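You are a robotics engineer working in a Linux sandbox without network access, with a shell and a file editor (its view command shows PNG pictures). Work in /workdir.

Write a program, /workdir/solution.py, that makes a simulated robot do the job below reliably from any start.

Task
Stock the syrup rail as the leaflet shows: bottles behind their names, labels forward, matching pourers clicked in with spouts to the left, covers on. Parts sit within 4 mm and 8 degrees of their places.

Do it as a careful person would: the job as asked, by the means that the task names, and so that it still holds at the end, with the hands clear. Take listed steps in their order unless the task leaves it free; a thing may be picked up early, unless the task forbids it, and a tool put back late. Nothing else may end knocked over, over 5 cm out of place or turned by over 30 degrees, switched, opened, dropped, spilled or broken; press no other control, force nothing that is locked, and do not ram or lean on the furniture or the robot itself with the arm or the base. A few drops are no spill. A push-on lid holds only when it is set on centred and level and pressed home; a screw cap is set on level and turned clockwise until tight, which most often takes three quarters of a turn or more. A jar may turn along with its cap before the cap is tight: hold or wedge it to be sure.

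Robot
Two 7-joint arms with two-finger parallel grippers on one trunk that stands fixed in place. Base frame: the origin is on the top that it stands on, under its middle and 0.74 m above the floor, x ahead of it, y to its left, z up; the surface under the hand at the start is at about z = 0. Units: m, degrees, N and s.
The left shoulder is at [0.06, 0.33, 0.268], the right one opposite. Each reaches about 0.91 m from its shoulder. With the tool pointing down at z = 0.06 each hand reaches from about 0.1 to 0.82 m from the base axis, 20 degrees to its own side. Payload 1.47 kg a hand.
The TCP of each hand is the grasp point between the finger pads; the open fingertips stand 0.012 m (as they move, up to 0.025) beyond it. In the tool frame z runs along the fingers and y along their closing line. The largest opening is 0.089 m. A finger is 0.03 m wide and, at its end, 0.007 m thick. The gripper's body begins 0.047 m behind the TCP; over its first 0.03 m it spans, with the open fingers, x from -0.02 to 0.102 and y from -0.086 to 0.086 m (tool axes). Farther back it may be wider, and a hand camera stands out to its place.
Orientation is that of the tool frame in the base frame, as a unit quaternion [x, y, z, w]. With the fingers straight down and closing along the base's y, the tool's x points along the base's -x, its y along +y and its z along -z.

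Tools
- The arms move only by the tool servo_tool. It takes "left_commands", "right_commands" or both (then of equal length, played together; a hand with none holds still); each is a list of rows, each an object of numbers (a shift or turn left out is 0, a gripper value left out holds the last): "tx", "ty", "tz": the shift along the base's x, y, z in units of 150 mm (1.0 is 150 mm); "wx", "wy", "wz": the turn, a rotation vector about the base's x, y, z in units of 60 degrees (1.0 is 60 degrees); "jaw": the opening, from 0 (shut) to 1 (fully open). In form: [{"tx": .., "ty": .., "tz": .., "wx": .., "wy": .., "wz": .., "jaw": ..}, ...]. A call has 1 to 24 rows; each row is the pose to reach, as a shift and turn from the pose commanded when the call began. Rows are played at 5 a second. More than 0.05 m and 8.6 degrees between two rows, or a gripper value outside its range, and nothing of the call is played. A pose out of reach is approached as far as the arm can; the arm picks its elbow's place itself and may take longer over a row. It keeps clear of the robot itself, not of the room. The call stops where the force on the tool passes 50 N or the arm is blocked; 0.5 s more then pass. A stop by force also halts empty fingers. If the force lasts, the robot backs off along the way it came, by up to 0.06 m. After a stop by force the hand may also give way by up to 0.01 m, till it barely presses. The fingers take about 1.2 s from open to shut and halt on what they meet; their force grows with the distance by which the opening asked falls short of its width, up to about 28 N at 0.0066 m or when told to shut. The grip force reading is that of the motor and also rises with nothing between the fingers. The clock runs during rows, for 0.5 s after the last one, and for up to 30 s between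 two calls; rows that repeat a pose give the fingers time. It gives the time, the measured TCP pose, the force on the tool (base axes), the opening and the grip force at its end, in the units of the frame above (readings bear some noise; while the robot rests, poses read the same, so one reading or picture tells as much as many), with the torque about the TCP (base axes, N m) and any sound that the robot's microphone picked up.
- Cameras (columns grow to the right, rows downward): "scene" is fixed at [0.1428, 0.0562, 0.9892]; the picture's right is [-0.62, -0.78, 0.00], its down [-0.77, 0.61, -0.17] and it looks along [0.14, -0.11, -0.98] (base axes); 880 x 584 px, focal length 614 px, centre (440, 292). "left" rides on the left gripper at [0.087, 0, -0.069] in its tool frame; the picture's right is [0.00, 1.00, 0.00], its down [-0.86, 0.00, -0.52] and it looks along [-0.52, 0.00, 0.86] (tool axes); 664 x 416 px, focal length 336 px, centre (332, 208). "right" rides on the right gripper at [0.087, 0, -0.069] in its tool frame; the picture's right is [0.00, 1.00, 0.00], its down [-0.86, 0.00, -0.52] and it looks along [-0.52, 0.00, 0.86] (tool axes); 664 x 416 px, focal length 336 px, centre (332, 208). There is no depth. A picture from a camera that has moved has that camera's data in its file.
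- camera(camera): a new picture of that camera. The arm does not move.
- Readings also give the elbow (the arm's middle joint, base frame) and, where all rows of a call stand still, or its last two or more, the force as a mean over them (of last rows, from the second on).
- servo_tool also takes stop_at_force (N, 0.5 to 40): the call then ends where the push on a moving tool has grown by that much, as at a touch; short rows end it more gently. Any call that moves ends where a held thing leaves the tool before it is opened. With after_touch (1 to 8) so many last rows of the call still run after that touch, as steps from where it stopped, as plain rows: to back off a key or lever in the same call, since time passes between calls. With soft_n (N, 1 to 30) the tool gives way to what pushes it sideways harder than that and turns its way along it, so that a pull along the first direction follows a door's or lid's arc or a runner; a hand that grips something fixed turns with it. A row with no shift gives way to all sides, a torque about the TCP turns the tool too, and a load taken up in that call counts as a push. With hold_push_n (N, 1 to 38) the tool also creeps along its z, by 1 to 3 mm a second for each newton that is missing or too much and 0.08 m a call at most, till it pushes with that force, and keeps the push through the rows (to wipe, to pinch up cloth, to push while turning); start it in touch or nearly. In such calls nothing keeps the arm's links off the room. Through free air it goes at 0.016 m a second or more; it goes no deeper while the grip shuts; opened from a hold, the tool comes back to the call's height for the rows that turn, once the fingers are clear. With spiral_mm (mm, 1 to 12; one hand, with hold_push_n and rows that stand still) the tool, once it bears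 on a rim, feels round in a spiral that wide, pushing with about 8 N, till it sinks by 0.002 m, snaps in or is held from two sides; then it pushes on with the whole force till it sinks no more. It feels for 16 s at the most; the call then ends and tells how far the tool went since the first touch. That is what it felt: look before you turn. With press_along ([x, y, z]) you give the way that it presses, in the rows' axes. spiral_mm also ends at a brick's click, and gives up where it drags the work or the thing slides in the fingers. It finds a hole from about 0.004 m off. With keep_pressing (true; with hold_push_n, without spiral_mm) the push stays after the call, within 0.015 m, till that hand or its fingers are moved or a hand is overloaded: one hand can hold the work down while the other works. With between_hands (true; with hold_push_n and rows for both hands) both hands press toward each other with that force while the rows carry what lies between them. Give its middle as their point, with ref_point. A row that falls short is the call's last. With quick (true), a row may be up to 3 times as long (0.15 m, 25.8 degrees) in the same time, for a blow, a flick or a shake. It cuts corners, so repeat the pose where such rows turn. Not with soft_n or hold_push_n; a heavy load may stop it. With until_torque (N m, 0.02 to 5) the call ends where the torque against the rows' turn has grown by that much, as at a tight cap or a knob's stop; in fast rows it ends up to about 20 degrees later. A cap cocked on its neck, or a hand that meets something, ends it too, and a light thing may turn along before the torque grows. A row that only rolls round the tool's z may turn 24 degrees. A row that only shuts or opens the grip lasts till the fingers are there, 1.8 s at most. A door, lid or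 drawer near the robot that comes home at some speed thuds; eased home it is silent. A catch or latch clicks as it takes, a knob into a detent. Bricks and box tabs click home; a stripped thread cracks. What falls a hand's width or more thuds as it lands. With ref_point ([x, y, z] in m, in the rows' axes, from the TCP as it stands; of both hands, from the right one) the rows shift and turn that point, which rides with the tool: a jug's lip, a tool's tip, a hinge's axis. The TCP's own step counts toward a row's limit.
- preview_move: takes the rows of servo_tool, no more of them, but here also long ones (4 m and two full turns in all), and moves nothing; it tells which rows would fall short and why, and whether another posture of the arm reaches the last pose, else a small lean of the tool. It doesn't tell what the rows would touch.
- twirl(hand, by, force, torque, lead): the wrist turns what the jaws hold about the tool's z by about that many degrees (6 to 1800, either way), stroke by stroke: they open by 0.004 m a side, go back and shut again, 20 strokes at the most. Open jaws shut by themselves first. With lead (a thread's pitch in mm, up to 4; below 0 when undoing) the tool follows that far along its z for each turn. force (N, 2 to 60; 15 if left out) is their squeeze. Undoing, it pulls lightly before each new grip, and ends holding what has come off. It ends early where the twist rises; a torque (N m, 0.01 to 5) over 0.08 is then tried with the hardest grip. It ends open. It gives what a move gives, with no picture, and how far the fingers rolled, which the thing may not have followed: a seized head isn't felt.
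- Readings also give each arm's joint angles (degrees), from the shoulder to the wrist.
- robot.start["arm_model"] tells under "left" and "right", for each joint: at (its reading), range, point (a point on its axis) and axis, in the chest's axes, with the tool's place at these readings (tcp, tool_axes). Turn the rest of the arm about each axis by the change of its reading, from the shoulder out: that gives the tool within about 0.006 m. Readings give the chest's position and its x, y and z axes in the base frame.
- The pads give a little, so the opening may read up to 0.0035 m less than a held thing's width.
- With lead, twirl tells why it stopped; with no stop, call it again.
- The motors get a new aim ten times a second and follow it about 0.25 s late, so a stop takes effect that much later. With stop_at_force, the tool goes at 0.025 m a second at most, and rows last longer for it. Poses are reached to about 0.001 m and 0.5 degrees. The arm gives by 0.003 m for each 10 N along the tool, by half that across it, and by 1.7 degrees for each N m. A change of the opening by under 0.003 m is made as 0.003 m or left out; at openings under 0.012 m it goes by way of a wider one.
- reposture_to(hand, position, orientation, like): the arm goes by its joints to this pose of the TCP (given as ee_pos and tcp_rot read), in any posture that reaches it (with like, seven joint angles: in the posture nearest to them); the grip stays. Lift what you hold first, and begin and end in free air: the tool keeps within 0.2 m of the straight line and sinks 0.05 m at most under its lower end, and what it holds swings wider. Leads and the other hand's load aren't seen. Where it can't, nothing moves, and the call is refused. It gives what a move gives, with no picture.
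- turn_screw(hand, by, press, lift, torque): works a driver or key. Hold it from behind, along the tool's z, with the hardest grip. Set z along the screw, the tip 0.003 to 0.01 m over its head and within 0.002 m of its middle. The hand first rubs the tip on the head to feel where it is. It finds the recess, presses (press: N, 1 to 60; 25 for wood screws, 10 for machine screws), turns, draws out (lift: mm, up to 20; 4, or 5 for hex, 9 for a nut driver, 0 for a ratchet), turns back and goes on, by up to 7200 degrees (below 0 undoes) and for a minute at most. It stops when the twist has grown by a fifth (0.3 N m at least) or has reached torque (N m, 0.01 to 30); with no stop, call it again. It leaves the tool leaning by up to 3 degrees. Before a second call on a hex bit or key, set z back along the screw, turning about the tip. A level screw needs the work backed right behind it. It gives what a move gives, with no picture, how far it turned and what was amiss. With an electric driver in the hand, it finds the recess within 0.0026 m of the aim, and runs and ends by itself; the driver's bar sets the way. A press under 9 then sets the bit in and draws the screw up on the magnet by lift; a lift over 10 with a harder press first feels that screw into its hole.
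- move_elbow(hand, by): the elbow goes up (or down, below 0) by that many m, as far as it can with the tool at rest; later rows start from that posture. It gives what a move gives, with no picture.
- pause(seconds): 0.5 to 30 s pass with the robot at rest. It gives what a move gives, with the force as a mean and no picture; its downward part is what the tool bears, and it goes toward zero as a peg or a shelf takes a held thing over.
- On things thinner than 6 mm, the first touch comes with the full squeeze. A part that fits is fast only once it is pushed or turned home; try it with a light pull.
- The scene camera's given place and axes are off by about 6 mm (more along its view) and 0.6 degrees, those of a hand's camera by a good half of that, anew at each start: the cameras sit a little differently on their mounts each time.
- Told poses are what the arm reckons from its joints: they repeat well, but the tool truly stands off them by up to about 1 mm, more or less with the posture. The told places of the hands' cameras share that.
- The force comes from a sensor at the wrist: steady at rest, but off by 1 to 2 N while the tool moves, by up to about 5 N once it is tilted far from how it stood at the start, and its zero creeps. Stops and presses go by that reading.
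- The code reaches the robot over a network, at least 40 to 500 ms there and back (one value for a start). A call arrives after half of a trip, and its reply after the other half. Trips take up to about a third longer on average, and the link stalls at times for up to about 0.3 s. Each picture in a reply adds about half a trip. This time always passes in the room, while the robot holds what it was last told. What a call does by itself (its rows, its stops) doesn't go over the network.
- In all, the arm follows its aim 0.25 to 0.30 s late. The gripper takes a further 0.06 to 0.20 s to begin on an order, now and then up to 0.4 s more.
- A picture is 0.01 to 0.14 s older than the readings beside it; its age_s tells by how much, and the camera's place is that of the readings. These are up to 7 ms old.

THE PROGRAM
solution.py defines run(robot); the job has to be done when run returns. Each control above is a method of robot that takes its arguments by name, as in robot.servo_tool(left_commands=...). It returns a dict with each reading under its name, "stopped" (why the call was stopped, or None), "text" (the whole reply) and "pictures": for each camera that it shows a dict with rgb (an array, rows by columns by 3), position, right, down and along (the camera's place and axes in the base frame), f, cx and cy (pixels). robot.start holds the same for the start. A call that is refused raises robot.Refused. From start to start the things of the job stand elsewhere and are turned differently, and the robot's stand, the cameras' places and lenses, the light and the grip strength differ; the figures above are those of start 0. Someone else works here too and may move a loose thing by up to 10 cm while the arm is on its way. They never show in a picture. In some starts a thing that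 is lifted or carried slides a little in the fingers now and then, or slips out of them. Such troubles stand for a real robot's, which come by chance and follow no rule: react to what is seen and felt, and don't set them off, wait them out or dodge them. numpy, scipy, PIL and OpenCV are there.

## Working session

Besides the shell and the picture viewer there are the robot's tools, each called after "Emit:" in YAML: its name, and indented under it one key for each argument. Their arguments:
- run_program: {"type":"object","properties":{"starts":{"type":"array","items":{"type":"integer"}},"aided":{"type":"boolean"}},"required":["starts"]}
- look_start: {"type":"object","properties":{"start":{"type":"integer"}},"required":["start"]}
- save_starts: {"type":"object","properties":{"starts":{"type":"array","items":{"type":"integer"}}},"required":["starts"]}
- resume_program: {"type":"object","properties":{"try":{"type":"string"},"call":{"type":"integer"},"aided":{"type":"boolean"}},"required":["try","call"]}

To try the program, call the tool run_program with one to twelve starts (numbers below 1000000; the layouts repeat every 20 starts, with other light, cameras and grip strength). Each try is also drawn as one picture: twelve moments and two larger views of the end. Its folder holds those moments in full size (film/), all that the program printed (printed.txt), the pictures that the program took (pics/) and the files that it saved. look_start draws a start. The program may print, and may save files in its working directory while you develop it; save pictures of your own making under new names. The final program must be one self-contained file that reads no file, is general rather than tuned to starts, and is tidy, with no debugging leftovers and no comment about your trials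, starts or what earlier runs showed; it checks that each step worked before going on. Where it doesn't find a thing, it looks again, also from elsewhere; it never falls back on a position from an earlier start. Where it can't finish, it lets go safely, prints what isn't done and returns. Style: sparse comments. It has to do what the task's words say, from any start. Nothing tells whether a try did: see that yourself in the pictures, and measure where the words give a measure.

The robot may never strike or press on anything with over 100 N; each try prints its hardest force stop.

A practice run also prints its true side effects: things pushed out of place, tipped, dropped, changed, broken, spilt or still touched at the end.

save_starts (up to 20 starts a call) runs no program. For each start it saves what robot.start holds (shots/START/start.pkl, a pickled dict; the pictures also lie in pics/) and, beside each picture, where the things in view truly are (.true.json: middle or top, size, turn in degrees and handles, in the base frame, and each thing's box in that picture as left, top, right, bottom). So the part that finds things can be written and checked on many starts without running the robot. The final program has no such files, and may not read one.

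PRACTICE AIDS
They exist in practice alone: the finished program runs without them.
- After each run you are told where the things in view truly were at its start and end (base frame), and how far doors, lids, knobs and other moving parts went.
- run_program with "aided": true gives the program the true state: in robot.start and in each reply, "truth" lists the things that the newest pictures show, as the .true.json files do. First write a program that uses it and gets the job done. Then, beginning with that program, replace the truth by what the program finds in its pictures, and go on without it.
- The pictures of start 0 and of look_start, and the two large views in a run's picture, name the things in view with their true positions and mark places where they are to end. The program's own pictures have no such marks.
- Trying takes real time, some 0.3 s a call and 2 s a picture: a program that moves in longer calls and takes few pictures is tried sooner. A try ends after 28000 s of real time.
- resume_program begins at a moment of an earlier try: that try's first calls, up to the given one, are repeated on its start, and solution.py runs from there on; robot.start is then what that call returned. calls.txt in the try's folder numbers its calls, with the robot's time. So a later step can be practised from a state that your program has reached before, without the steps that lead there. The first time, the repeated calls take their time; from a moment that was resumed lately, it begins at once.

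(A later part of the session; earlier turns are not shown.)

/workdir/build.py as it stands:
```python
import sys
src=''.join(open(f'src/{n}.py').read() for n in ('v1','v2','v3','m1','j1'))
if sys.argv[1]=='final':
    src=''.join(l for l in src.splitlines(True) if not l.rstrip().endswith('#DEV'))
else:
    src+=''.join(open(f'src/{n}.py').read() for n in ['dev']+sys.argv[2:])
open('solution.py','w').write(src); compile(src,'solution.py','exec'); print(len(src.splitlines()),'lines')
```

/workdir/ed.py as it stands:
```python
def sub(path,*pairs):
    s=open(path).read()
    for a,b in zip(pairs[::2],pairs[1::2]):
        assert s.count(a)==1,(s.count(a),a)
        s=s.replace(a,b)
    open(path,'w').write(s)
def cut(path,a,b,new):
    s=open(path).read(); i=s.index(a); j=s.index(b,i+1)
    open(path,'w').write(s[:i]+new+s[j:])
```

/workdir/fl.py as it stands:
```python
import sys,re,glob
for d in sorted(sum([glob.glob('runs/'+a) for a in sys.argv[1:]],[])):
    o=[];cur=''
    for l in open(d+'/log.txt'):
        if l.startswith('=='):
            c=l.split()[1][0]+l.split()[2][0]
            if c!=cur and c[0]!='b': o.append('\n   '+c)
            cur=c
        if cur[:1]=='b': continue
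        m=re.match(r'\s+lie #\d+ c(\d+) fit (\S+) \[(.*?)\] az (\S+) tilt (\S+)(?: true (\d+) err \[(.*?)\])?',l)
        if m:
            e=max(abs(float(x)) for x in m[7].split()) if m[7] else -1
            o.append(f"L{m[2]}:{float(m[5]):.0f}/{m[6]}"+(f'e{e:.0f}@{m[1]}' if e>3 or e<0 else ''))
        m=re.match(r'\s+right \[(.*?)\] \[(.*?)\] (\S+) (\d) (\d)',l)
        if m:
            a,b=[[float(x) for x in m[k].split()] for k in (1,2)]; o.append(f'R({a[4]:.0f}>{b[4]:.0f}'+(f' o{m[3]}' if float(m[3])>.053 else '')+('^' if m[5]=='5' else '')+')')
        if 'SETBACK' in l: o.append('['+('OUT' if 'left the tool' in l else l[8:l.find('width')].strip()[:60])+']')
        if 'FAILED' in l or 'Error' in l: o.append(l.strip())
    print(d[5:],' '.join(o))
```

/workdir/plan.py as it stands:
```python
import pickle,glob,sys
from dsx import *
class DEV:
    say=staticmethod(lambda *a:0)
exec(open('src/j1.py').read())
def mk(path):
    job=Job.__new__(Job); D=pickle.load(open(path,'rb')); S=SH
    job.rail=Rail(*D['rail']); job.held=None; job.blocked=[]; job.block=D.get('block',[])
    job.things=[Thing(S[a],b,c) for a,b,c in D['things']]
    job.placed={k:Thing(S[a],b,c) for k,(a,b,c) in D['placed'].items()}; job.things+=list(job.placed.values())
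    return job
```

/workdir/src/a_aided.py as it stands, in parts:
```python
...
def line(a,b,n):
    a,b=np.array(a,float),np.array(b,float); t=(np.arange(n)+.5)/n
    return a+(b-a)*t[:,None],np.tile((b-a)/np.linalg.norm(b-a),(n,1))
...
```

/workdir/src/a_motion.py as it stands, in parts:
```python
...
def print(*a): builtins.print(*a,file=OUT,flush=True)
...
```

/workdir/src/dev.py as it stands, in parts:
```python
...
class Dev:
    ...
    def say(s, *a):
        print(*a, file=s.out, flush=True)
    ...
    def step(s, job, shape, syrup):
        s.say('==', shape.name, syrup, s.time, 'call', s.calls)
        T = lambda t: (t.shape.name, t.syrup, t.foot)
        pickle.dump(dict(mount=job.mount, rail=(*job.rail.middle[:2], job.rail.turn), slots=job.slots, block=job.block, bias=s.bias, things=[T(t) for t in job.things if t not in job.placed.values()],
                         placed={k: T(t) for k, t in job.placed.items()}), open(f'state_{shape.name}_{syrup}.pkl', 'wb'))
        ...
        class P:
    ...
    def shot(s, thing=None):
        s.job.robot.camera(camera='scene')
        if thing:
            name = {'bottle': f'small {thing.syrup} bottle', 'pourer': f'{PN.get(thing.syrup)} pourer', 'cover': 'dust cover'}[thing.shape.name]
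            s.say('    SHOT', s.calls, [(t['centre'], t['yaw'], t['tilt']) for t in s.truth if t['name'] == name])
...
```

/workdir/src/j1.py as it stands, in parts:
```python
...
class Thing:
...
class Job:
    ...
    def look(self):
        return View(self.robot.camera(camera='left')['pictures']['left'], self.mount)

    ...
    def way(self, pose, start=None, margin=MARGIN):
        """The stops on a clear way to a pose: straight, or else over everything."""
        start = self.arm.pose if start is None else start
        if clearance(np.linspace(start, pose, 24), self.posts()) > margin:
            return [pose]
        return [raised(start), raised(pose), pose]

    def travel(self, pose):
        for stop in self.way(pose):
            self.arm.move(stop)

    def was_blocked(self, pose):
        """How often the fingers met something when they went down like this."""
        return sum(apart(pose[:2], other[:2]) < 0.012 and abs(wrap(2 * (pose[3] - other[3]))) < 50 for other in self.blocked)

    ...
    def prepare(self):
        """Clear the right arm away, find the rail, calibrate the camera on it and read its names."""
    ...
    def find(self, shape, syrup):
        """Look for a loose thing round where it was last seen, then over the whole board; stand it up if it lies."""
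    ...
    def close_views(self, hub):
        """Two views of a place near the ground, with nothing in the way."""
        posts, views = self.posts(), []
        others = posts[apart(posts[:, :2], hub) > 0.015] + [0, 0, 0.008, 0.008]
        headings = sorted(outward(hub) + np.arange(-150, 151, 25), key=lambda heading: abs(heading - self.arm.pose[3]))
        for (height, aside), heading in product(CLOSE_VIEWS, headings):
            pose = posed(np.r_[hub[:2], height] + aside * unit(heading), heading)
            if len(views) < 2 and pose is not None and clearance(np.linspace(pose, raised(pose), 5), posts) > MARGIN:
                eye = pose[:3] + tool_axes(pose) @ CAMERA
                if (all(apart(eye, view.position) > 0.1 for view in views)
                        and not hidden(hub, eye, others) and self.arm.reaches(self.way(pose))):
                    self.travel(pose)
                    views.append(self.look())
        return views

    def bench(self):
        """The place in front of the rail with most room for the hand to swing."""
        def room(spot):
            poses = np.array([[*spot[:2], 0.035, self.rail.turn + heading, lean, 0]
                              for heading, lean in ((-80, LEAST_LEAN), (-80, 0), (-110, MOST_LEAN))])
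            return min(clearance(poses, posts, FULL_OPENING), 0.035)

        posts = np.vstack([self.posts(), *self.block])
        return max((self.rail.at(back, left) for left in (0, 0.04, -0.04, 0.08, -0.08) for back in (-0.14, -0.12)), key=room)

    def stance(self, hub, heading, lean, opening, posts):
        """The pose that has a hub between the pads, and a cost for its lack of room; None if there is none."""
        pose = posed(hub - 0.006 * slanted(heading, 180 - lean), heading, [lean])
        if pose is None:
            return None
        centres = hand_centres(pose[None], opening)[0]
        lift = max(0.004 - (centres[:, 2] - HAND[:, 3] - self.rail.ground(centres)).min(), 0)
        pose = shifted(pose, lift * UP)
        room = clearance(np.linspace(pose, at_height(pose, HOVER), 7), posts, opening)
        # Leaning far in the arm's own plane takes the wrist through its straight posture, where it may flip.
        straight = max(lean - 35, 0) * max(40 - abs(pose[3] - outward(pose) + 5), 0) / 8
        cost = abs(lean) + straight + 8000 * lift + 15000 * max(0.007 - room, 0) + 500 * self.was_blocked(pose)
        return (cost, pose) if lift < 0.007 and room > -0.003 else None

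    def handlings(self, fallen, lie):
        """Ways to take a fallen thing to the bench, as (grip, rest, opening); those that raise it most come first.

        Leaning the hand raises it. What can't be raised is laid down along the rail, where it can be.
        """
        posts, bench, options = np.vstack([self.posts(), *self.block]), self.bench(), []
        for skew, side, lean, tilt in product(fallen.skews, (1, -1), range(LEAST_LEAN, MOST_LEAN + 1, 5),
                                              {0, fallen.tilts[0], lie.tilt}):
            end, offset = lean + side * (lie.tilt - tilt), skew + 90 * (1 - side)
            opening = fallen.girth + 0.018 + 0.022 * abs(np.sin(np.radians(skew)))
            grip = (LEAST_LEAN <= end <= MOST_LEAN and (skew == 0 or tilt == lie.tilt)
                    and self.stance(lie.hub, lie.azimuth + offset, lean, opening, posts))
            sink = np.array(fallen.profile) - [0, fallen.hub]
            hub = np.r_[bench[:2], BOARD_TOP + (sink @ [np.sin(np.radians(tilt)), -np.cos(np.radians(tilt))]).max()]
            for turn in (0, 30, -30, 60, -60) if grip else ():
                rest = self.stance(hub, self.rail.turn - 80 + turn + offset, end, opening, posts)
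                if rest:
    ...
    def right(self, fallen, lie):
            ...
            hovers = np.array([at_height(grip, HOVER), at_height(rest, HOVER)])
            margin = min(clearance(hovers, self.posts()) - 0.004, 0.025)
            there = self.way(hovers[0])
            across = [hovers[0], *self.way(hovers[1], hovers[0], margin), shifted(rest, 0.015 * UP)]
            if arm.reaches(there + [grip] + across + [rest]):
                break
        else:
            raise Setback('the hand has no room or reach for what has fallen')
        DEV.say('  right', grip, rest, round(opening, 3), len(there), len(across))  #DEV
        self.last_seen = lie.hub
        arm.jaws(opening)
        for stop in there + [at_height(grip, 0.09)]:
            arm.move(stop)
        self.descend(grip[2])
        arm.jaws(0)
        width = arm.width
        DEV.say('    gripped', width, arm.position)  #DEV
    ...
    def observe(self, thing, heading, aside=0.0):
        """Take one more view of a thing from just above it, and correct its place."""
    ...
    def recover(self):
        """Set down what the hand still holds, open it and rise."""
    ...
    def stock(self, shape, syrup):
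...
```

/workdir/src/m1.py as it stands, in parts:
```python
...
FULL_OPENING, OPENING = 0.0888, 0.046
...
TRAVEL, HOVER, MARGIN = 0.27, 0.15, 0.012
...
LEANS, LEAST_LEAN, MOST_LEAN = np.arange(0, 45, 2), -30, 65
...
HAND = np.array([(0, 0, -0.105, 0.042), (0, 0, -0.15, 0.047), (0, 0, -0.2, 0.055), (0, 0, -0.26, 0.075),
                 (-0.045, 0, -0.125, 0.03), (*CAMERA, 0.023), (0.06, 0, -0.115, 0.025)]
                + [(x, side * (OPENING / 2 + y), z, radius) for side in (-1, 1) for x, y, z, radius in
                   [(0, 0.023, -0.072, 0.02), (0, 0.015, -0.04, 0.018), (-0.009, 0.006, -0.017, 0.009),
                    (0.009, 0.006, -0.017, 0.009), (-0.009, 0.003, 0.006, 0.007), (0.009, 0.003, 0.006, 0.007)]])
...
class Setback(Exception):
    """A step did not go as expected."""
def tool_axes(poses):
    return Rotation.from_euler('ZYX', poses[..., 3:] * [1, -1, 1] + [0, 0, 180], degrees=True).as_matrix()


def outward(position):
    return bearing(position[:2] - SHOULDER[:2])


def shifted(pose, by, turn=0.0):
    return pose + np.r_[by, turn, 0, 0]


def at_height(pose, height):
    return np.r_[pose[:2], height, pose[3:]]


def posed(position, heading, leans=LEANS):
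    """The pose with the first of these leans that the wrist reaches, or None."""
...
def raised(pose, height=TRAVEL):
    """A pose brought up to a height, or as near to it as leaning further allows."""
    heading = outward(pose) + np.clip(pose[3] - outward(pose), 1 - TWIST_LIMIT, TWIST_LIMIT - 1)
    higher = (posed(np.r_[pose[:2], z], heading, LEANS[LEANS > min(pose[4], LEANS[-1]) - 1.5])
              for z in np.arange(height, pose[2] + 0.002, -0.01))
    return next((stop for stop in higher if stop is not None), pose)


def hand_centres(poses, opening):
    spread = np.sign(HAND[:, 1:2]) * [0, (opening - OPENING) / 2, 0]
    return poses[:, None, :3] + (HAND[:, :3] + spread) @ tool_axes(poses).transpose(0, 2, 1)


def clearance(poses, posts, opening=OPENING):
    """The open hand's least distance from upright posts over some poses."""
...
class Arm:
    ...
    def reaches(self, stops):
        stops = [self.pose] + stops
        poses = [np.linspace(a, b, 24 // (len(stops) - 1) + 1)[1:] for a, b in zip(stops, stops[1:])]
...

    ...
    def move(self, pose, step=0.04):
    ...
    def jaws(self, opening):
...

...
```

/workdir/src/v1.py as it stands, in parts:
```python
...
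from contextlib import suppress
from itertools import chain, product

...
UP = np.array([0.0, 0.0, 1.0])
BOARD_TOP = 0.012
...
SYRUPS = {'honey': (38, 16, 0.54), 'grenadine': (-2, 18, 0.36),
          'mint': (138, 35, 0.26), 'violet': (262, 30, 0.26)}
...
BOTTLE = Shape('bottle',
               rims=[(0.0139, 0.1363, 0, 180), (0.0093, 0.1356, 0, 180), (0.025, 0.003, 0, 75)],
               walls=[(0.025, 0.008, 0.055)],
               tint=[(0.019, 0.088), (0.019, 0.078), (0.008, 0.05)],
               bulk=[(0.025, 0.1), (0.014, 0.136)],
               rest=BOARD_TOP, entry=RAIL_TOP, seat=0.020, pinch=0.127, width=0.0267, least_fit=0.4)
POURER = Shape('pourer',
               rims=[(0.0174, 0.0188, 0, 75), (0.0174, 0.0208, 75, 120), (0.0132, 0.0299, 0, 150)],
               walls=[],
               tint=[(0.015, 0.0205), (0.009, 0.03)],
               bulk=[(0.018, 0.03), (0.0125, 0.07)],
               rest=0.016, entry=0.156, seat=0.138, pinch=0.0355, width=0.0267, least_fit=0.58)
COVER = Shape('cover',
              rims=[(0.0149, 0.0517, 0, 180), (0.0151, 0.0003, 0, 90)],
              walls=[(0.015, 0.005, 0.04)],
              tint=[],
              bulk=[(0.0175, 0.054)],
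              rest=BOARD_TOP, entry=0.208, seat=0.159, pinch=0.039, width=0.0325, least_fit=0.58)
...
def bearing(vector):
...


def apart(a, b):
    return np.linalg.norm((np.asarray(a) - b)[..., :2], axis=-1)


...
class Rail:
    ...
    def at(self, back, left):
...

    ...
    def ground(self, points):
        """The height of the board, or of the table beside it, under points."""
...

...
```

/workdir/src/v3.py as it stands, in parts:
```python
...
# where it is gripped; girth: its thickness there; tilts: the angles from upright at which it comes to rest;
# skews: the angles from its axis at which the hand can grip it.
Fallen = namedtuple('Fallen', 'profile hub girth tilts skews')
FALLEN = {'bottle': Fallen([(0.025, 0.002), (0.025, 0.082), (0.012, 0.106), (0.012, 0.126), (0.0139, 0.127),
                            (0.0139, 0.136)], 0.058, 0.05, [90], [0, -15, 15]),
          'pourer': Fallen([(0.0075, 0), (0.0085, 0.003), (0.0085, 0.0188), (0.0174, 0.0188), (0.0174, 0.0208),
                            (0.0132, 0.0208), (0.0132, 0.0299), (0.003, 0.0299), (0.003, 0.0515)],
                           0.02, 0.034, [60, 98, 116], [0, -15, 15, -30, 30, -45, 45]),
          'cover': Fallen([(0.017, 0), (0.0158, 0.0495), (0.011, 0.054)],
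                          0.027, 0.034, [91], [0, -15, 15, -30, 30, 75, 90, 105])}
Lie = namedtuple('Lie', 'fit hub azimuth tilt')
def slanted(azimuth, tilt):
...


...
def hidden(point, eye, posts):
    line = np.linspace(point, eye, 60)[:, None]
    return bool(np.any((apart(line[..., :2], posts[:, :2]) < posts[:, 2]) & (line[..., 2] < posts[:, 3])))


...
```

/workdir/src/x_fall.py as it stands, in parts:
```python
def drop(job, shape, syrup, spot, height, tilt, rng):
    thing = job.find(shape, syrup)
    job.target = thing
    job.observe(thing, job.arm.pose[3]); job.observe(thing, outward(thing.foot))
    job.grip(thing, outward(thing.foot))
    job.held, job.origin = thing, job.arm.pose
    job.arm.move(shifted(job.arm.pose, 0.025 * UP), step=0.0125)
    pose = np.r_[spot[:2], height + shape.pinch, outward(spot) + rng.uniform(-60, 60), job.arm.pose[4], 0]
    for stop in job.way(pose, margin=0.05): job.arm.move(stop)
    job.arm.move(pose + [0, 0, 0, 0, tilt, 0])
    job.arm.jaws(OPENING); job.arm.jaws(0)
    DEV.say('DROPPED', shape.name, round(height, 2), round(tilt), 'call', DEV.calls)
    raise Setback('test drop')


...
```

```bash
cd /workdir && python3 - <<'E'
from ed import *
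cut('src/j1.py','    def bench(self):','        DEV.say(\'  right\'','''    def bench(self):
        """The place in front of the rail with most room for the hand to swing."""
        def room(spot):
            poses = np.array([[*spot[:2], 0.035, self.rail.turn + heading, lean, 0]
                              for heading, lean in ((-70, LEAST_LEAN), (-100, LEAST_LEAN), (-80, 0), (-80, 50))])
            return min(clearance(poses, posts, 0.06), 0.025)

        posts = np.vstack([self.posts(), *self.block])
        return max((self.rail.at(back, left) for left in (0, 0.04, -0.04, 0.08, -0.08) for back in (-0.14, -0.12)), key=room)

    def stance(self, hub, heading, lean, opening, posts):
        """The pose that has a hub between the pads, and a cost for its lack of room; None if there is none."""
        pose = posed(hub - 0.006 * slanted(heading, 180 - lean), heading, [lean])
        if pose is None:
            return None
        centres = hand_centres(pose[None], opening)[0]
        lift = max(0.004 - (centres[:, 2] - HAND[:, 3] - self.rail.ground(centres)).min(), 0)
        pose = shifted(pose, lift * UP)
        room = clearance(np.linspace(pose, at_height(pose, HOVER), 7), posts, opening)
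        cost = abs(lean) + 8000 * lift + 15000 * max(0.007 - room, 0) + 500 * self.was_blocked(pose)
        return (cost, pose) if lift < 0.007 and room > -0.003 else None

    def handlings(self, fallen, lie):
        """Ways to take a fallen thing to the bench, as (grip, rest, opening); those that raise it most come first.

        Leaning the hand raises it. What can't be raised is laid down along the rail, where it can be.
        """
        posts, bench, options = np.vstack([self.posts(), *self.block]), self.bench(), []
        holds = product([lie.azimuth], fallen.skews) if lie.tilt % 180 else product(range(0, 180, 15), [0])
        tilts = {tilt for tilt in (0, 10, fallen.tilts[0], lie.tilt) if tilt <= lie.tilt}
        for (azimuth, skew), side, lean, tilt in product(holds, (1, -1), range(LEAST_LEAN, MOST_LEAN + 1, 5), tilts):
            end, offset = lean + side * (lie.tilt - tilt), skew + 90 * (1 - side)
            opening = fallen.girth + 0.018 + 0.022 * abs(np.sin(np.radians(skew)))
            grip = (LEAST_LEAN <= end <= MOST_LEAN and (skew == 0 or tilt == lie.tilt)
                    and self.stance(lie.hub, azimuth + offset, lean, opening, posts))
            sink = np.array(fallen.profile) - [0, fallen.hub]
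            hub = np.r_[bench[:2], BOARD_TOP + (sink @ [np.sin(np.radians(tilt)), -np.cos(np.radians(tilt))]).max()]
            for turn in (0, 25, -25, 50, -50) if grip else ():
                rest = self.stance(hub, self.rail.turn - 80 + turn + offset, end, opening, posts)
                if rest:
                    cost = 1.5 * grip[0] + rest[0] + abs(skew) + abs(turn) + 2.5 * tilt + 150 * (tilt == lie.tilt)
                    options.append((cost, grip[1], rest[1], opening))
        return [option[1:] for option in sorted(options, key=lambda option: option[0])]

    def low_way(self, grip, rest):
        """The stops between two poses near the ground, as low as the room in front of the rail allows."""
        posts, start, goal = self.posts(), at_height(grip, HOVER), at_height(rest, HOVER)
        least = min(clearance(np.array([start, goal]), posts) - 0.004, 0.02)
        aisle = np.r_[self.rail.at(-0.15, (start[:3] - self.rail.middle) @ self.rail.left)[:2], start[2:]]
        upright = [np.r_[pose[:4], 10, 0] for pose in (aisle, goal)]
        for corners in ([], [aisle], upright, [aisle, *upright]):
            stops = [start, *corners, goal]
            if clearance(np.vstack([np.linspace(a, b, 16) for a, b in zip(stops, stops[1:])]), posts) > least:
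                return stops
        return [start, raised(start), raised(goal), goal]

    def right(self, fallen, lie):
        """Take a fallen thing one step toward standing."""
        @cache
        def reached(*pose):
            return arm.reaches(self.way(at_height(pose, HOVER)) + [np.array(pose)])

        arm, options = self.arm, self.handlings(fallen, lie)
        for grip, rest, opening in islice((o for o in options if reached(*o[0]) and reached(*o[1])), 40):
            there, across = self.way(at_height(grip, HOVER)), self.low_way(grip, rest) + [shifted(rest, 0.015 * UP)]
            if arm.reaches(there + [grip] + across + [rest]):
                break
        else:
            raise Setback('the hand has no room or reach for what has fallen')
''')
sub('src/v1.py',"from itertools import chain, product","from functools import cache\nfrom itertools import chain, islice, product")
E
cat > t.py <<'E'
from plan import *
from multiprocessing import Pool
from collections import Counter
def trial(a):
    r,st,seed=a; rng=np.random.default_rng(seed); j=mk(f'runs/{r}/state_{st}.pkl'); name=st.split('_')[0]; f=FALLEN[name]
    while True:
        p=j.rail.at(rng.uniform(-.2,-.055),rng.uniform(-.26,.2)); P=np.vstack([j.posts(),*j.block])
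        if (apart(P[:,:2],p)-P[:,2]).min()>.02: break
    tilt=rng.choice([91,91,91,180,0]) if name=='cover' else rng.choice([60,116,98])
    sink=np.array(f.profile)-[0,f.hub]; H=lambda t:BOARD_TOP+(sink@[np.sin(np.radians(t)),-np.cos(np.radians(t))]).max()
    lie=Lie(1,np.r_[p[:2],H(tilt)],rng.uniform(0,360),tilt); o=[]; t0=time.time()
    for k in range(5):
        h=j.handlings(f,lie)
        if not h: o.append('X'); break
        g,e,op=h[0]; w=j.low_way(g,e)
        a0=slanted(lie.azimuth,lie.tilt); ax=tool_axes(e)@tool_axes(g).T@a0
        o.append(f'{g[4]:.0f}>{e[4]:.0f}'+('^' if max(s[2] for s in w)>.2 else ''))
        t=np.degrees(np.arccos(np.clip(ax[2],-1,1)))
        if t<15: break
        t=min(f.tilts,key=lambda x:abs(x-t)); lie=Lie(1,np.r_[j.bench()[:2],H(t)],bearing(ax),t)
    return r[-3:],st,((p-j.rail.middle)[:2]*100).round().astype(int).tolist(),int(tilt),o,round(time.time()-t0)
J=[(r,st,s+100*i) for i,(r,st) in enumerate(product(('031_start241','031_start246'),('cover_honey','cover_violet','pourer_mint'))) for s in range(12)]
with Pool(2) as p:
    R=p.map(trial,J,1)
for r in R: print(*r)
E
OMP_NUM_THREADS=1 python3 t.py
```

```text
multiprocessing.pool.RemoteTraceback: 
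"""
Traceback (most recent call last):
  File "/workdir/t.py", line 8, in trial
    if (apart(P[:,:2],p)-P[:,2]).min()>.02: break
        ~~~~~^^^^^^^^^^^
  File "<string>", line 66, in apart
ValueError: operands could not be broadcast together with shapes (59,2) (3,) 
"""

The above exception was the direct cause of the following exception:

Traceback (most recent call last):
  File "/workdir/t.py", line 24, in <module>
    R=p.map(trial,J,1)
ValueError: operands could not be broadcast together with shapes (59,2) (3,) 
```

```bash
cd /workdir && python3 - <<'E'
from ed import *
sub('src/v1.py',"np.linalg.norm((np.asarray(a) - b)[..., :2], axis=-1)","np.linalg.norm(np.asarray(a)[..., :2] - np.asarray(b)[..., :2], axis=-1)")
sub('src/j1.py',"apart(posts[:, :2], hub)","apart(posts, hub)","apart(pose[:2], other[:2])","apart(pose, other)")
sub('src/v3.py',"apart(line[..., :2], posts[:, :2])","apart(line, posts)")
E
OMP_NUM_THREADS=1 python3 t.py
```

```text
241 cover_honey [-11, -14] 91 ['-5>-5', '-30>61'] 2
241 cover_honey [-13, 18] 91 ['0>0', '-30>61'] 1
241 cover_honey [-16, -12] 91 ['-20>61'] 1
241 cover_honey [-19, -15] 91 ['0>0', '-30>61'] 2
241 cover_honey [-6, -2] 0 ['-15>-15'] 1
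241 cover_honey [-8, 11] 91 ['55>-26'] 1
241 cover_honey [-12, -10] 0 ['0>0'] 1
241 cover_honey [-11, 15] 91 ['-20>61'] 1
241 cover_honey [-15, 10] 180 ['-30>59', '-30>61'] 2
241 cover_honey [-7, -13] 91 ['25>25', '-30>61'] 1
241 cover_honey [-13, -20] 91 ['0>0', '-30>61'] 2
241 cover_honey [-18, -3] 91 ['-20>61'] 1
241 cover_violet [-8, 1] 91 ['-10>-10', '-30>61'] 2
241 cover_violet [-6, -9] 91 ['-30>61'] 0
241 cover_violet [-18, 1] 91 ['65>-26'] 1
241 cover_violet [-15, -16] 180 ['-30>59', '-30>61'] 2
241 cover_violet [-8, 6] 91 ['-5>-5', '-30>61'] 1
241 cover_violet [-19, -3] 91 ['-30>61'] 1
241 cover_violet [-6, -24] 91 ['-30>61'] 0
241 cover_violet [-11, -4] 0 ['0>0'] 1
241 cover_violet [-8, 3] 91 ['55>-26'] 1
241 cover_violet [-12, 13] 91 ['0>0', '-30>61'] 2
241 cover_violet [-7, -2] 91 ['-30>61'] 0
241 cover_violet [-18, -18] 180 ['-30>59', '-30>61'] 2
241 pourer_mint [-11, 5] 116 ['-15>41', '0>60'] 2
241 pourer_mint [-6, -1] 98 ['-15>-15', '-30>58'] 1
241 pourer_mint [-15, -6] 60 ['0>60'] 1
241 pourer_mint [-9, -10] 98 ['15>53', '0>60'] 1
241 pourer_mint [-12, 11] 60 ['0>60'] 1
241 pourer_mint [-7, -16] 116 ['0>56', '0>60'] 1
241 pourer_mint [-7, -8] 60 ['65>5'] 0
241 pourer_mint [-16, -3] 98 ['-30>58'] 1
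241 pourer_mint [-6, 5] 98 ['-30>58'] 0
241 pourer_mint [-16, 1] 116 ['-10>46', '0>60'] 2
241 pourer_mint [-10, 5] 116 ['-20>36', '0>60'] 2
241 pourer_mint [-14, -9] 98 ['-25>63'] 1
246 cover_honey [-10, 0] 180 ['-25>64', '-30>61'] 2
246 cover_honey [-14, -17] 91 ['-20>61^'] 0
246 cover_honey [-9, 6] 91 ['-30>61'] 1
246 cover_honey [-17, -7] 91 ['65>-26'] 1
246 cover_honey [-12, 15] 180 ['-30>59^', '-30>61'] 2
246 cover_honey [-10, 6] 91 ['-30>61'] 1
246 cover_honey [-19, -12] 91 ['15>15', '-30>61'] 1
246 cover_honey [-11, 5] 91 ['0>0', '-30>61'] 2
246 cover_honey [-10, -1] 91 ['-30>61'] 1
246 cover_honey [-17, -23] 0 ['-15>-15'] 0
246 cover_honey [-13, 18] 0 ['0>0'] 1
246 cover_honey [-18, 0] 91 ['-20>61'] 1
246 cover_violet [-17, 2] 91 ['0>0', '-30>61'] 2
246 cover_violet [-10, -8] 0 ['0>0'] 1
246 cover_violet [-16, 14] 0 ['0>0'] 1
246 cover_violet [-17, 17] 180 ['-30>59^', '-30>61'] 2
246 cover_violet [-16, -5] 180 ['-30>59', '-30>61'] 2
246 cover_violet [-7, -17] 91 ['0>0^', '-30>61'] 1
246 cover_violet [-19, -22] 91 ['-25>-25', '-30>61'] 1
246 cover_violet [-18, -14] 180 ['-30>59^', '-30>61'] 2
246 cover_violet [-11, -16] 0 ['0>0'] 1
246 cover_violet [-15, -10] 0 ['0>0'] 1
246 cover_violet [-13, 14] 0 ['0>0'] 1
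246 cover_violet [-18, 15] 180 ['-30>59^', '-30>61'] 2
246 pourer_mint [-12, 13] 116 ['-20>36', '-5>55'] 2
246 pourer_mint [-6, 3] 116 ['55>-1', '-5>55'] 1
246 pourer_mint [-18, -9] 98 ['-30>58'] 1
246 pourer_mint [-14, -15] 60 ['15>65'] 1
246 pourer_mint [-11, 7] 98 ['15>53^', '-5>55'] 2
246 pourer_mint [-8, 6] 98 ['25>63^', '-5>55'] 1
246 pourer_mint [-16, -8] 98 ['10>-28', '-5>55'] 2
246 pourer_mint [-16, -15] 60 ['-5>-5', '-5>55'] 1
246 pourer_mint [-15, -2] 116 ['-15>41', '-5>55'] 2
246 pourer_mint [-15, 17] 98 ['0>38', '-5>55'] 2
246 pourer_mint [-12, -5] 98 ['-25>63'] 1
246 pourer_mint [-6, -5] 60 ['-15>-15', '-5>55'] 1
```

```bash
cd /workdir && python3 - <<'E'
from ed import *
sub('src/j1.py',"cost = abs(lean) + 8000 * lift","cost = lean ** 2 / 40 + 8000 * lift","(0, 10, fallen.tilts[0], lie.tilt)","(0, fallen.slack, fallen.tilts[0], lie.tilt)","1.5 * grip[0] + rest[0] + abs(skew) + abs(turn) + 2.5 * tilt","1.3 * grip[0] + rest[0] + abs(skew) + abs(turn) + 3 * tilt")
sub('src/v3.py',"""# skews: the angles from its axis at which the hand can grip it.
Fallen = namedtuple('Fallen', 'profile hub girth tilts skews')""","""# slack: a tilt from which it rights itself; skews: the angles from its axis at which the hand can grip it.
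Fallen = namedtuple('Fallen', 'profile hub girth tilts slack skews')""",
"0.05, [90], [0","0.05, [90], 5, [0","[60, 98, 116], [0","[60, 98, 116], 0, [0","[91], [0","[91], 10, [0")
E
OMP_NUM_THREADS=1 python3 t.py | awk '{$1="";$3="";$4="";print}' | sort | uniq -c | sort -k2,2 -k1,1nr | cut -c1-60 | head -50
cat > src/x_cfall.py <<'E'


def drop(job, shape, syrup, spot, height, tilt, rng):
    thing = job.find(shape, syrup)
    job.target = thing
    job.observe(thing, job.arm.pose[3]); job.observe(thing, outward(thing.foot))
    job.grip(thing, outward(thing.foot))
    job.held, job.origin = thing, job.arm.pose
    job.arm.move(shifted(job.arm.pose, 0.025 * UP), step=0.0125)
    pose = np.r_[spot[:2], height + shape.pinch, outward(spot) + rng.uniform(-60, 60), job.arm.pose[4], 0]
    for stop in job.way(pose, margin=0.05): job.arm.move(stop)
    job.arm.move(pose + [0, 0, 0, 0, tilt, 0])
    job.arm.jaws(OPENING); job.arm.jaws(0)
    DEV.say('DROPPED', shape.name, round(height, 2), round(tilt), 'call', DEV.calls)
    raise Setback('test drop')


def _run(robot):
    job = Job(robot)
    rng = np.random.default_rng(int(robot.start['pictures']['left']['rgb'].sum()))
    job.prepare()
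    for shape, syrup in product((BOTTLE, POURER), SYRUPS):
        job.stock(shape, syrup)
    shape = COVER
    for syrup in SYRUPS:
        DEV.step(job, shape, syrup)
        job.doubted, job.origin = [], None
        try:
            drop(job, shape, syrup, job.rail.at(rng.uniform(-.14, -.12), rng.uniform(-.12, .12)), rng.uniform(0.08, 0.22), rng.choice([10, 25]), rng)
        except (Setback, robot.Refused) as s:
            DEV.say('  ', s); job.recover(); DEV.shot(Thing(shape, syrup, 0))
        try:
            job.stock(shape, syrup)
        except Setback as s:
            DEV.say('FAILED', s)
            break
    job.travel(posed(np.array([0.36, 0.3, 0.33]), -60))
E
python3 build.py dev x_cfall
```

```text
      3  cover_honey   91 ['-25>56'] 1
      3  cover_honey   91 ['-30>61'] 1
      2  cover_honey   0 ['0>0'] 1
      2  cover_honey   91 ['0>0', '-30>61'] 2
      1  cover_honey   0 ['-15>-15'] 0
      1  cover_honey   0 ['-15>-15'] 1
      1  cover_honey   180 ['-25>64', '-30>61'] 2
      1  cover_honey   180 ['-30>59', '-30>61'] 3
      1  cover_honey   180 ['-30>59^', '-30>61'] 3
      1  cover_honey   91 ['-20>61'] 1
      1  cover_honey   91 ['-20>61^'] 0
      1  cover_honey   91 ['-5>-5', '-30>61'] 2
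      1  cover_honey   91 ['0>0', '-30>61'] 1
      1  cover_honey   91 ['10>10', '-30>61'] 1
      1  cover_honey   91 ['15>15', '-30>61'] 1
      1  cover_honey   91 ['25>25', '-30>61'] 1
      1  cover_honey   91 ['55>-26'] 1
      1  cover_honey   91 ['65>-26'] 1
      6  cover_violet   0 ['0>0'] 1
      3  cover_violet   180 ['-30>59', '-30>61'] 2
      3  cover_violet   180 ['-30>59^', '-30>61'] 2
      2  cover_violet   91 ['-30>61'] 0
      2  cover_violet   91 ['-30>61'] 1
      2  cover_violet   91 ['0>0', '-30>61'] 2
      2  cover_violet   91 ['55>-26'] 1
      1  cover_violet   91 ['-10>-10', '-30>61'] 2
      1  cover_violet   91 ['-25>-25', '-30>61'] 1
      1  cover_violet   91 ['-5>-5', '-30>61'] 1
      1  cover_violet   91 ['10>10', '-30>61'] 1
      2  pourer_mint   116 ['-15>41', '-25>35'] 2
      2  pourer_mint   98 ['-15>23', '-25>35'] 1
      2  pourer_mint   98 ['-15>23', '-25>35'] 2
      1  pourer_mint   116 ['-15>41', '-25>35'] 1
      1  pourer_mint   116 ['-25>31', '-25>35'] 1
      1  pourer_mint   116 ['-25>31', '-25>35'] 2
      1  pourer_mint   116 ['-5>51', '-25>35'] 1
      1  pourer_mint   116 ['45>-11', '-25>35'] 1
      1  pourer_mint   60 ['-10>50'] 1
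      1  pourer_mint   60 ['-15>-15', '-25>35'] 1
      1  pourer_mint   60 ['-25>35'] 1
      1  pourer_mint   60 ['10>10', '-25>35'] 1
      1  pourer_mint   60 ['15>15', '-25>35'] 1
      1  pourer_mint   60 ['55>-5'] 0
      1  pourer_mint   98 ['-15>-15', '-15>23', '-25>35'] 2
      1  pourer_mint   98 ['-30>8', '-25>35'] 1
      1  pourer_mint   98 ['-5>33', '-25>35'] 1
      1  pourer_mint   98 ['15>-23', '-25>35'] 1
      1  pourer_mint   98 ['15>53', '-25>35'] 1
      1  pourer_mint   98 ['15>53^', '-25>35'] 1
      1  pourer_mint   98 ['25>63^', '-25>35'] 1
1525 lines
```

Emit:
run_program:
  starts: [251,252,253,254,255,256]
  aided: true

```text
start 251: the program ran to its end; ended at 1255 s after 946 calls; force stops 0; side effects: none; picture: runs/032_start251/film.png
truly, at the start (base frame, m): small honey bottle middle [0.203, -0.147, 0.08], turned -50.0 degrees; dust cover middle [0.271, -0.375, 0.039], turned -179.0 degrees; small grenadine bottle middle [0.211, -0.23, 0.08], turned -115.0 degrees; dust cover middle [0.255, -0.315, 0.039], turned -25.0 degrees; small mint bottle middle [0.211, 0.02, 0.08], turned -75.0 degrees; dust cover middle [0.33, -0.365, 0.039], turned -90.0 degrees; small violet bottle middle [0.201, -0.063, 0.08], turned -140.0 degrees; dust cover middle [0.342, -0.301, 0.039], turned -90.0 degrees; yellow pourer middle [0.324, 0.13, 0.051], turned -20.0 degrees; red pourer middle [0.266, 0.13, 0.051], turned 110.0 degrees; green pourer middle [0.382, 0.13, 0.051], turned -150.0 degrees; purple pourer middle [0.208, 0.13, 0.051], turned 40.0 degrees; syrup leaflet middle [0.575, -0.105, 0.133], turned -90.0 degrees; syrup rail middle [0.35, -0.105, 0.037], turned -90.0 degrees; pourer block middle [0.295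, 0.13, 0.023], turned -90.0 degrees; black prep board middle [0.305, -0.105, 0.006], turned -90.0 degrees
truly, at the end (base frame, m): small honey bottle middle [0.349, -0.001, 0.088], turned -89.0 degrees; dust cover middle [0.351, -0.142, 0.186], turned 155.0 degrees; small grenadine bottle middle [0.35, -0.07, 0.088], turned -91.0 degrees; dust cover middle [0.349, -0.069, 0.186], turned -19.0 degrees; small mint bottle middle [0.351, -0.141, 0.088], turned -91.0 degrees; dust cover middle [0.351, -0.211, 0.186], turned -84.0 degrees; small violet bottle middle [0.351, -0.211, 0.088], turned -90.0 degrees; dust cover middle [0.349, -0.001, 0.186], turned -73.0 degrees; yellow pourer middle [0.349, -0.001, 0.173], turned -88.0 degrees; red pourer middle [0.35, -0.07, 0.173], turned -92.0 degrees; green pourer middle [0.351, -0.141, 0.173], turned -88.0 degrees; purple pourer middle [0.351, -0.211, 0.173], turned -90.0 degrees; pourer block middle [0.295, 0.13, 0.023], turned -90.0 degrees

start 252: the program ran to its end; ended at 1254 s after 902 calls; force stops 0; side effects: none; picture: runs/032_start252/film.png
truly, at the start (base frame, m): small honey bottle middle [0.203, -0.147, 0.08], turned -50.0 degrees; dust cover middle [0.26, -0.365, 0.039], turned -90.0 degrees; small grenadine bottle middle [0.211, -0.23, 0.08], turned -115.0 degrees; dust cover middle [0.272, -0.301, 0.039], turned -90.0 degrees; small mint bottle middle [0.211, 0.02, 0.08], turned -75.0 degrees; dust cover middle [0.33, -0.365, 0.039], turned -90.0 degrees; small violet bottle middle [0.201, -0.063, 0.08], turned -140.0 degrees; dust cover middle [0.342, -0.301, 0.039], turned -90.0 degrees; yellow pourer middle [0.324, 0.13, 0.051], turned -20.0 degrees; red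 pourer middle [0.266, 0.13, 0.051], turned 110.0 degrees; green pourer middle [0.382, 0.13, 0.051], turned -150.0 degrees; purple pourer middle [0.208, 0.13, 0.051], turned 40.0 degrees; syrup leaflet middle [0.575, -0.105, 0.133], turned -90.0 degrees; syrup rail middle [0.35, -0.105, 0.037], turned -90.0 degrees; black prep board middle [0.305, -0.105, 0.006], turned -90.0 degrees; pourer block middle [0.295, 0.13, 0.023], turned -90.0 degrees
truly, at the end (base frame, m): small honey bottle middle [0.35, -0.001, 0.088], turned -90.0 degrees; dust cover middle [0.349, -0.141, 0.186], turned -85.0 degrees; small grenadine bottle middle [0.349, -0.071, 0.088], turned -91.0 degrees; dust cover middle [0.349, -0.071, 0.186], turned -163.0 degrees; small mint bottle middle [0.349, -0.14, 0.088], turned -92.0 degrees; dust cover middle [0.349, -0.209, 0.186], turned -85.0 degrees; small violet bottle middle [0.349, -0.21, 0.088], turned -90.0 degrees; dust cover middle [0.35, -0.001, 0.186], turned -116.0 degrees; yellow pourer middle [0.35, -0.001, 0.173], turned -88.0 degrees; red pourer middle [0.349, -0.071, 0.173], turned -90.0 degrees; green pourer middle [0.349, -0.14, 0.173], turned -90.0 degrees; purple pourer middle [0.349, -0.21, 0.173], turned -87.0 degrees; pourer block middle [0.295, 0.13, 0.023], turned -90.0 degrees

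start 253: the program ran to its end; ended at 1241 s after 885 calls; force stops 0; side effects: none; picture: runs/032_start253/film.png
truly, at the start (base frame, m): small grenadine bottle middle [0.211, -0.23, 0.08], turned -115.0 degrees; dust cover middle [0.272, -0.301, 0.039], turned -90.0 degrees; small mint bottle middle [0.211, 0.02, 0.08], turned -75.0 degrees; dust cover middle [0.33, -0.365, 0.039], turned -90.0 degrees; small violet bottle middle [0.201, -0.063, 0.08], turned -140.0 degrees; dust cover middle [0.342, -0.301, 0.039], turned -90.0 degrees; yellow pourer middle [0.324, 0.13, 0.051], turned -20.0 degrees; red pourer middle [0.266, 0.13, 0.051], turned 110.0 degrees; green pourer middle [0.382, 0.13, 0.051], turned -150.0 degrees; purple pourer middle [0.208, 0.13, 0.051], turned 40.0 degrees; syrup leaflet middle [0.575, -0.105, 0.133], turned -90.0 degrees; syrup rail middle [0.35, -0.105, 0.037], turned -90.0 degrees; pourer block middle [0.295, 0.13, 0.023], turned -90.0 degrees; black prep board middle [0.305, -0.105, 0.006], turned -90.0 degrees
truly, at the end (base frame, m): small honey bottle middle [0.35, -0.001, 0.088], turned -90.0 degrees; dust cover middle [0.349, -0.141, 0.186], turned -114.0 degrees; small grenadine bottle middle [0.35, -0.071, 0.088], turned -90.0 degrees; dust cover middle [0.35, -0.071, 0.186], turned -76.0 degrees; small mint bottle middle [0.349, -0.141, 0.088], turned -91.0 degrees; dust cover middle [0.351, -0.21, 0.186], turned -147.0 degrees; small violet bottle middle [0.351, -0.21, 0.088], turned -94.0 degrees; dust cover middle [0.35, -0.001, 0.186], turned -97.0 degrees; yellow pourer middle [0.35, -0.001, 0.173], turned -87.0 degrees; red pourer middle [0.35, -0.071, 0.173], turned -89.0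 degrees; green pourer middle [0.349, -0.141, 0.173], turned -91.0 degrees; purple pourer middle [0.351, -0.21, 0.173], turned -93.0 degrees; pourer block middle [0.295, 0.13, 0.023], turned -90.0 degrees

start 254: the program ran to its end; ended at 1194 s after 904 calls; force stops 0; side effects: none; picture: runs/032_start254/film.png
truly, at the start (base frame, m): small honey bottle middle [0.203, -0.147, 0.08], turned -50.0 degrees; dust cover middle [0.26, -0.365, 0.039], turned -90.0 degrees; small grenadine bottle middle [0.211, -0.23, 0.08], turned -115.0 degrees; dust cover middle [0.272, -0.301, 0.039], turned -90.0 degrees; small mint bottle middle [0.211, 0.02, 0.08], turned -75.0 degrees; dust cover middle [0.33, -0.365, 0.039], turned -90.0 degrees; small violet bottle middle [0.201, -0.063, 0.08], turned -140.0 degrees; dust cover middle [0.342, -0.301, 0.039], turned -90.0 degrees; yellow pourer middle [0.324, 0.13, 0.051], turned -20.0 degrees; red pourer middle [0.266, 0.13, 0.051], turned 110.0 degrees; green pourer middle [0.382, 0.13, 0.051], turned -150.0 degrees; purple pourer middle [0.208, 0.13, 0.051], turned 40.0 degrees; pourer block middle [0.295, 0.13, 0.023], turned -90.0 degrees; syrup rail middle [0.35, -0.105, 0.037], turned -90.0 degrees; syrup leaflet middle [0.575, -0.105, 0.133], turned -90.0 degrees; black prep board middle [0.305, -0.105, 0.006], turned -90.0 degrees
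truly, at the end (base frame, m): small honey bottle middle [0.35, 0.0, 0.088], turned -90.0 degrees; dust cover middle [0.35, -0.141, 0.186], turned -52.0 degrees; small grenadine bottle middle [0.35, -0.071, 0.088], turned -89.0 degrees; dust cover middle [0.35, 0.0, 0.186], turned -65.0 degrees; small mint bottle middle [0.35, -0.14, 0.088], turned -92.0 degrees; dust cover middle [0.35, -0.21, 0.186], turned -87.0 degrees; small violet bottle middle [0.35, -0.21, 0.088], turned -89.0 degrees; dust cover middle [0.35, -0.071, 0.186], turned -47.0 degrees; yellow pourer middle [0.35, 0.0, 0.173], turned -89.0 degrees; red pourer middle [0.35, -0.071, 0.173], turned -90.0 degrees; green pourer middle [0.35, -0.14, 0.173], turned -92.0 degrees; purple pourer middle [0.35, -0.21, 0.173], turned -91.0 degrees; pourer block middle [0.295, 0.13, 0.023], turned -90.0 degrees

start 255: the program ran to its end; ended at 1494 s after 960 calls; force stops 0; side effects: none; picture: runs/032_start255/film.png
truly, at the start (base frame, m): small honey bottle middle [0.203, -0.147, 0.08], turned -50.0 degrees; dust cover middle [0.26, -0.365, 0.039], turned -90.0 degrees; small grenadine bottle middle [0.211, -0.23, 0.08], turned -115.0 degrees; dust cover middle [0.272, -0.301, 0.039], turned -90.0 degrees; small mint bottle middle [0.211, 0.02, 0.08], turned -75.0 degrees; dust cover middle [0.33, -0.365, 0.039], turned -90.0 degrees; small violet bottle middle [0.201, -0.063, 0.08], turned -140.0 degrees; dust cover middle [0.342, -0.301, 0.039], turned -90.0 degrees; yellow pourer middle [0.324, 0.13, 0.051], turned -20.0 degrees; red pourer middle [0.266, 0.13, 0.051], turned 110.0 degrees; green pourer middle [0.382, 0.13, 0.051], turned -150.0 degrees; purple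 pourer middle [0.208, 0.13, 0.051], turned 40.0 degrees; syrup leaflet middle [0.575, -0.105, 0.133], turned -90.0 degrees; syrup rail middle [0.35, -0.105, 0.037], turned -90.0 degrees; pourer block middle [0.295, 0.13, 0.023], turned -90.0 degrees; black prep board middle [0.305, -0.105, 0.006], turned -90.0 degrees
truly, at the end (base frame, m): small honey bottle middle [0.351, -0.001, 0.088], turned -90.0 degrees; dust cover middle [0.35, -0.211, 0.186], turned -12.0 degrees; small grenadine bottle middle [0.349, -0.07, 0.088], turned -90.0 degrees; dust cover middle [0.35, -0.001, 0.186], turned -67.0 degrees; small mint bottle middle [0.351, -0.141, 0.088], turned -93.0 degrees; dust cover middle [0.351, -0.141, 0.186], turned -79.0 degrees; small violet bottle middle [0.35, -0.211, 0.088], turned -92.0 degrees; dust cover middle [0.349, -0.07, 0.186], turned 52.0 degrees; yellow pourer middle [0.351, -0.001, 0.173], turned -94.0 degrees; red pourer middle [0.349, -0.07, 0.173], turned -91.0 degrees; green pourer middle [0.351, -0.141, 0.173], turned -94.0 degrees; purple pourer middle [0.35, -0.211, 0.173], turned -93.0 degrees; pourer block middle [0.295, 0.13, 0.023], turned -90.0 degrees

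start 256: the program ran to its end; ended at 1533 s after 1013 calls; force stops 0; side effects: none; picture: runs/032_start256/film.png
truly, at the start (base frame, m): small honey bottle middle [0.203, -0.147, 0.08], turned -50.0 degrees; dust cover middle [0.26, -0.365, 0.039], turned -90.0 degrees; small grenadine bottle middle [0.211, -0.23, 0.08], turned -115.0 degrees; dust cover middle [0.272, -0.301, 0.039], turned -90.0 degrees; small mint bottle middle [0.211, 0.02, 0.08], turned -75.0 degrees; dust cover middle [0.33, -0.365, 0.039], turned -90.0 degrees; small violet bottle middle [0.201, -0.063, 0.08], turned -140.0 degrees; dust cover middle [0.342, -0.301, 0.039], turned -90.0 degrees; yellow pourer middle [0.324, 0.13, 0.051], turned -20.0 degrees; red pourer middle [0.266, 0.13, 0.051], turned 110.0 degrees; green pourer middle [0.382, 0.13, 0.051], turned -150.0 degrees; purple pourer middle [0.208, 0.13, 0.051], turned 40.0 degrees; syrup leaflet middle [0.575, -0.105, 0.133], turned -90.0 degrees; pourer block middle [0.295, 0.13, 0.023], turned -90.0 degrees; syrup rail middle [0.35, -0.105, 0.037], turned -90.0 degrees; black prep board middle [0.305, -0.105, 0.006], turned -90.0 degrees
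truly, at the end (base frame, m): small honey bottle middle [0.35, 0.0, 0.088], turned -90.0 degrees; dust cover middle [0.349, -0.139, 0.186], turned -23.0 degrees; small grenadine bottle middle [0.351, -0.071, 0.088], turned -91.0 degrees; dust cover middle [0.35, 0.0, 0.186], turned -67.0 degrees; small mint bottle middle [0.349, -0.139, 0.088], turned -92.0 degrees; dust cover middle [0.349, -0.211, 0.186], turned -90.0 degrees; small violet bottle middle [0.349, -0.211, 0.088], turned -92.0 degrees; dust cover middle [0.35, -0.07, 0.186], turned -110.0 degrees; yellow pourer middle [0.35, 0.0, 0.173], turned -91.0 degrees; red pourer middle [0.351, -0.071, 0.173], turned -92.0 degrees; green pourer middle [0.349, -0.139, 0.173], turned -92.0 degrees; purple pourer middle [0.349, -0.211, 0.173], turned -89.0 degrees; pourer block middle [0.295, 0.13, 0.023], turned -90.0 degrees
```

```bash
cd /workdir && python3 fl.py '032*' | grep -v '^   p[hgmv] *$' | cut -c1-330
```

```text
032_start251 
   ch L0.85:0/0 
   cg L0.24:91/0e17@496 L0.70:91/91 R(-15>-15^) L0.26:91/0e16@533 L0.68:91/91 R(-30>61) L0.84:0/0 L0.24:91/0e10@598 L0.57:91/91 R(10>10) L0.25:91/0e9@631 L0.66:91/91 R(-30>61) L0.84:0/0 
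   cm L0.23:91/0e10@705 L0.33:91/0e187@713 L0.15:91/0e214@719 L0.31:91/0e152@725 L0.29:91/0e169@731 L0.79:0/0 L0.62:91/91 R(-25>56) L0.84:0/0 
   cv L0.35:91/0e154@839 L0.21:91/0e207@845 L0.33:91/0e155@851 L0.34:91/0e156@857 L0.19:91/0e307@863 L0.37:91/0e161@872 L0.79:0/0 L0.84:0/0
032_start252 
   ch L0.73:0/0 
   cg L0.72:0/0 L0.29:91/0e9@523 L0.65:91/91 R(-10>-10 o0.063^) L0.27:91/0e10@562 L0.64:91/91 R(-30>61) L0.74:0/0 
   cm L0.29:91/0e9@634 L0.23:91/0e205@642 L0.08:91/0e255@648 L0.72:0/0 L0.55:91/91e3@691 R(-25>56^) L0.66:180/180 R(-30>59^) L0.61:91/91 R(-30>61) L0.74:0/0 
   cv L0.32:91/0e341@818 L0.10:91/0e437@824 L0.72:0/0 L0.75:0/0
032_start253 
   ch L0.90:0/0 
   cg L0.22:91/0e7@505 L0.91:0/0 L0.84:0/0 
   cm L0.24:91/0e7@582 L0.27:91/0e206@590 L0.36:91/0e169@596 L0.86:0/0 L0.27:91/91e224@638 L0.33:91/91e192@644 L0.68:91/91 R(-10>-10^) L0.57:91/91 R(-30>61) L0.90:0/0 
   cv L0.24:91/0e206@744 L0.38:91/0e159@750 L0.29:91/0e173@756 L0.87:0/0 L0.69:91/91 R(-15>-15^) L0.50:91/91 R(-25>56) L0.89:0/0
032_start254 
   pv [the pourer slipped out of the fingers] 
   ch L0.78:0/0 [OUT] L0.78:0/0 
   cg L0.26:91/0e12@556 L0.35:91/0e122@564 L0.11:91/0e241@570 L0.45:91/0e169@576 L0.75:0/0 L0.79:0/0 
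   cm L0.24:91/0e12@658 L0.07:82/0e337@666 L0.41:91/0e207@672 L0.34:91/0e243@678 L0.33:91/0e241@684 L0.77:0/0 L0.68:91/91 R(-25>56) L0.78:0/0 
   cv L0.08:91/0e298@790 L0.29:91/0e201@796 L0.74:0/0 L0.36:91/0e162@838 L0.64:91/91 R(-30>61) L0.78:0/0
032_start255 
   ch L0.24:91/0e11@486 L0.89:0/0 
   cg L0.26:91/0e16@530 L0.60:91/91 R(-20>61) L0.87:0/0 L0.24:91/0e8@597 L0.61:91/91 R(0>0) L0.23:91/0e9@628 L0.73:91/91 R(-30>61) L0.86:0/0 
   cm L0.24:91/0e9@702 L0.28:91/0e206@710 L0.38:91/0e154@716 L0.37:91/0e158@722 L0.21:91/0e299@728 L0.41:91/0e162@734 L0.84:0/0 L0.41:91/0e159@775 L0.23:91/0e210@781 L0.17:91/0e277@787 L0.17:81/0e266@793 L0.81:0/0 
   cv L0.54:91/91 R(-5>-5^) L0.59:91/91 R(-30>61) L0.87:0/0 L0.88:0/0
032_start256 
   ch L0.26:91/0e5@500 L0.87:0/0 
   cg L0.28:91/0e5@544 L0.57:91/91 R(-20>61) L0.86:0/0 L0.26:91/0e5@607 L0.56:91/91 R(20>20) L0.28:91/0e5@644 L0.66:91/91 R(-30>61) L0.87:0/0 
   cm L0.29:91/0e6@716 L0.24:91/0e203@724 L0.41:91/0e158@730 L0.30:91/0e172@736 L0.36:91/0e157@742 L0.17:91/0e299@748 L0.85:0/0 L0.25:91/0e209@790 L0.59:91/91 R(0>0^) L0.68:91/91 R(-30>61) L0.86:0/0 
   cv L0.20:91/0e209@889 L0.39:91/0e158@895 L0.36:91/0e162@901 L0.35:91/0e173@907 L0.28:91/0e297@913 L0.83:0/0 L0.70:91/91 R(-30>61) L0.85:0/0
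```

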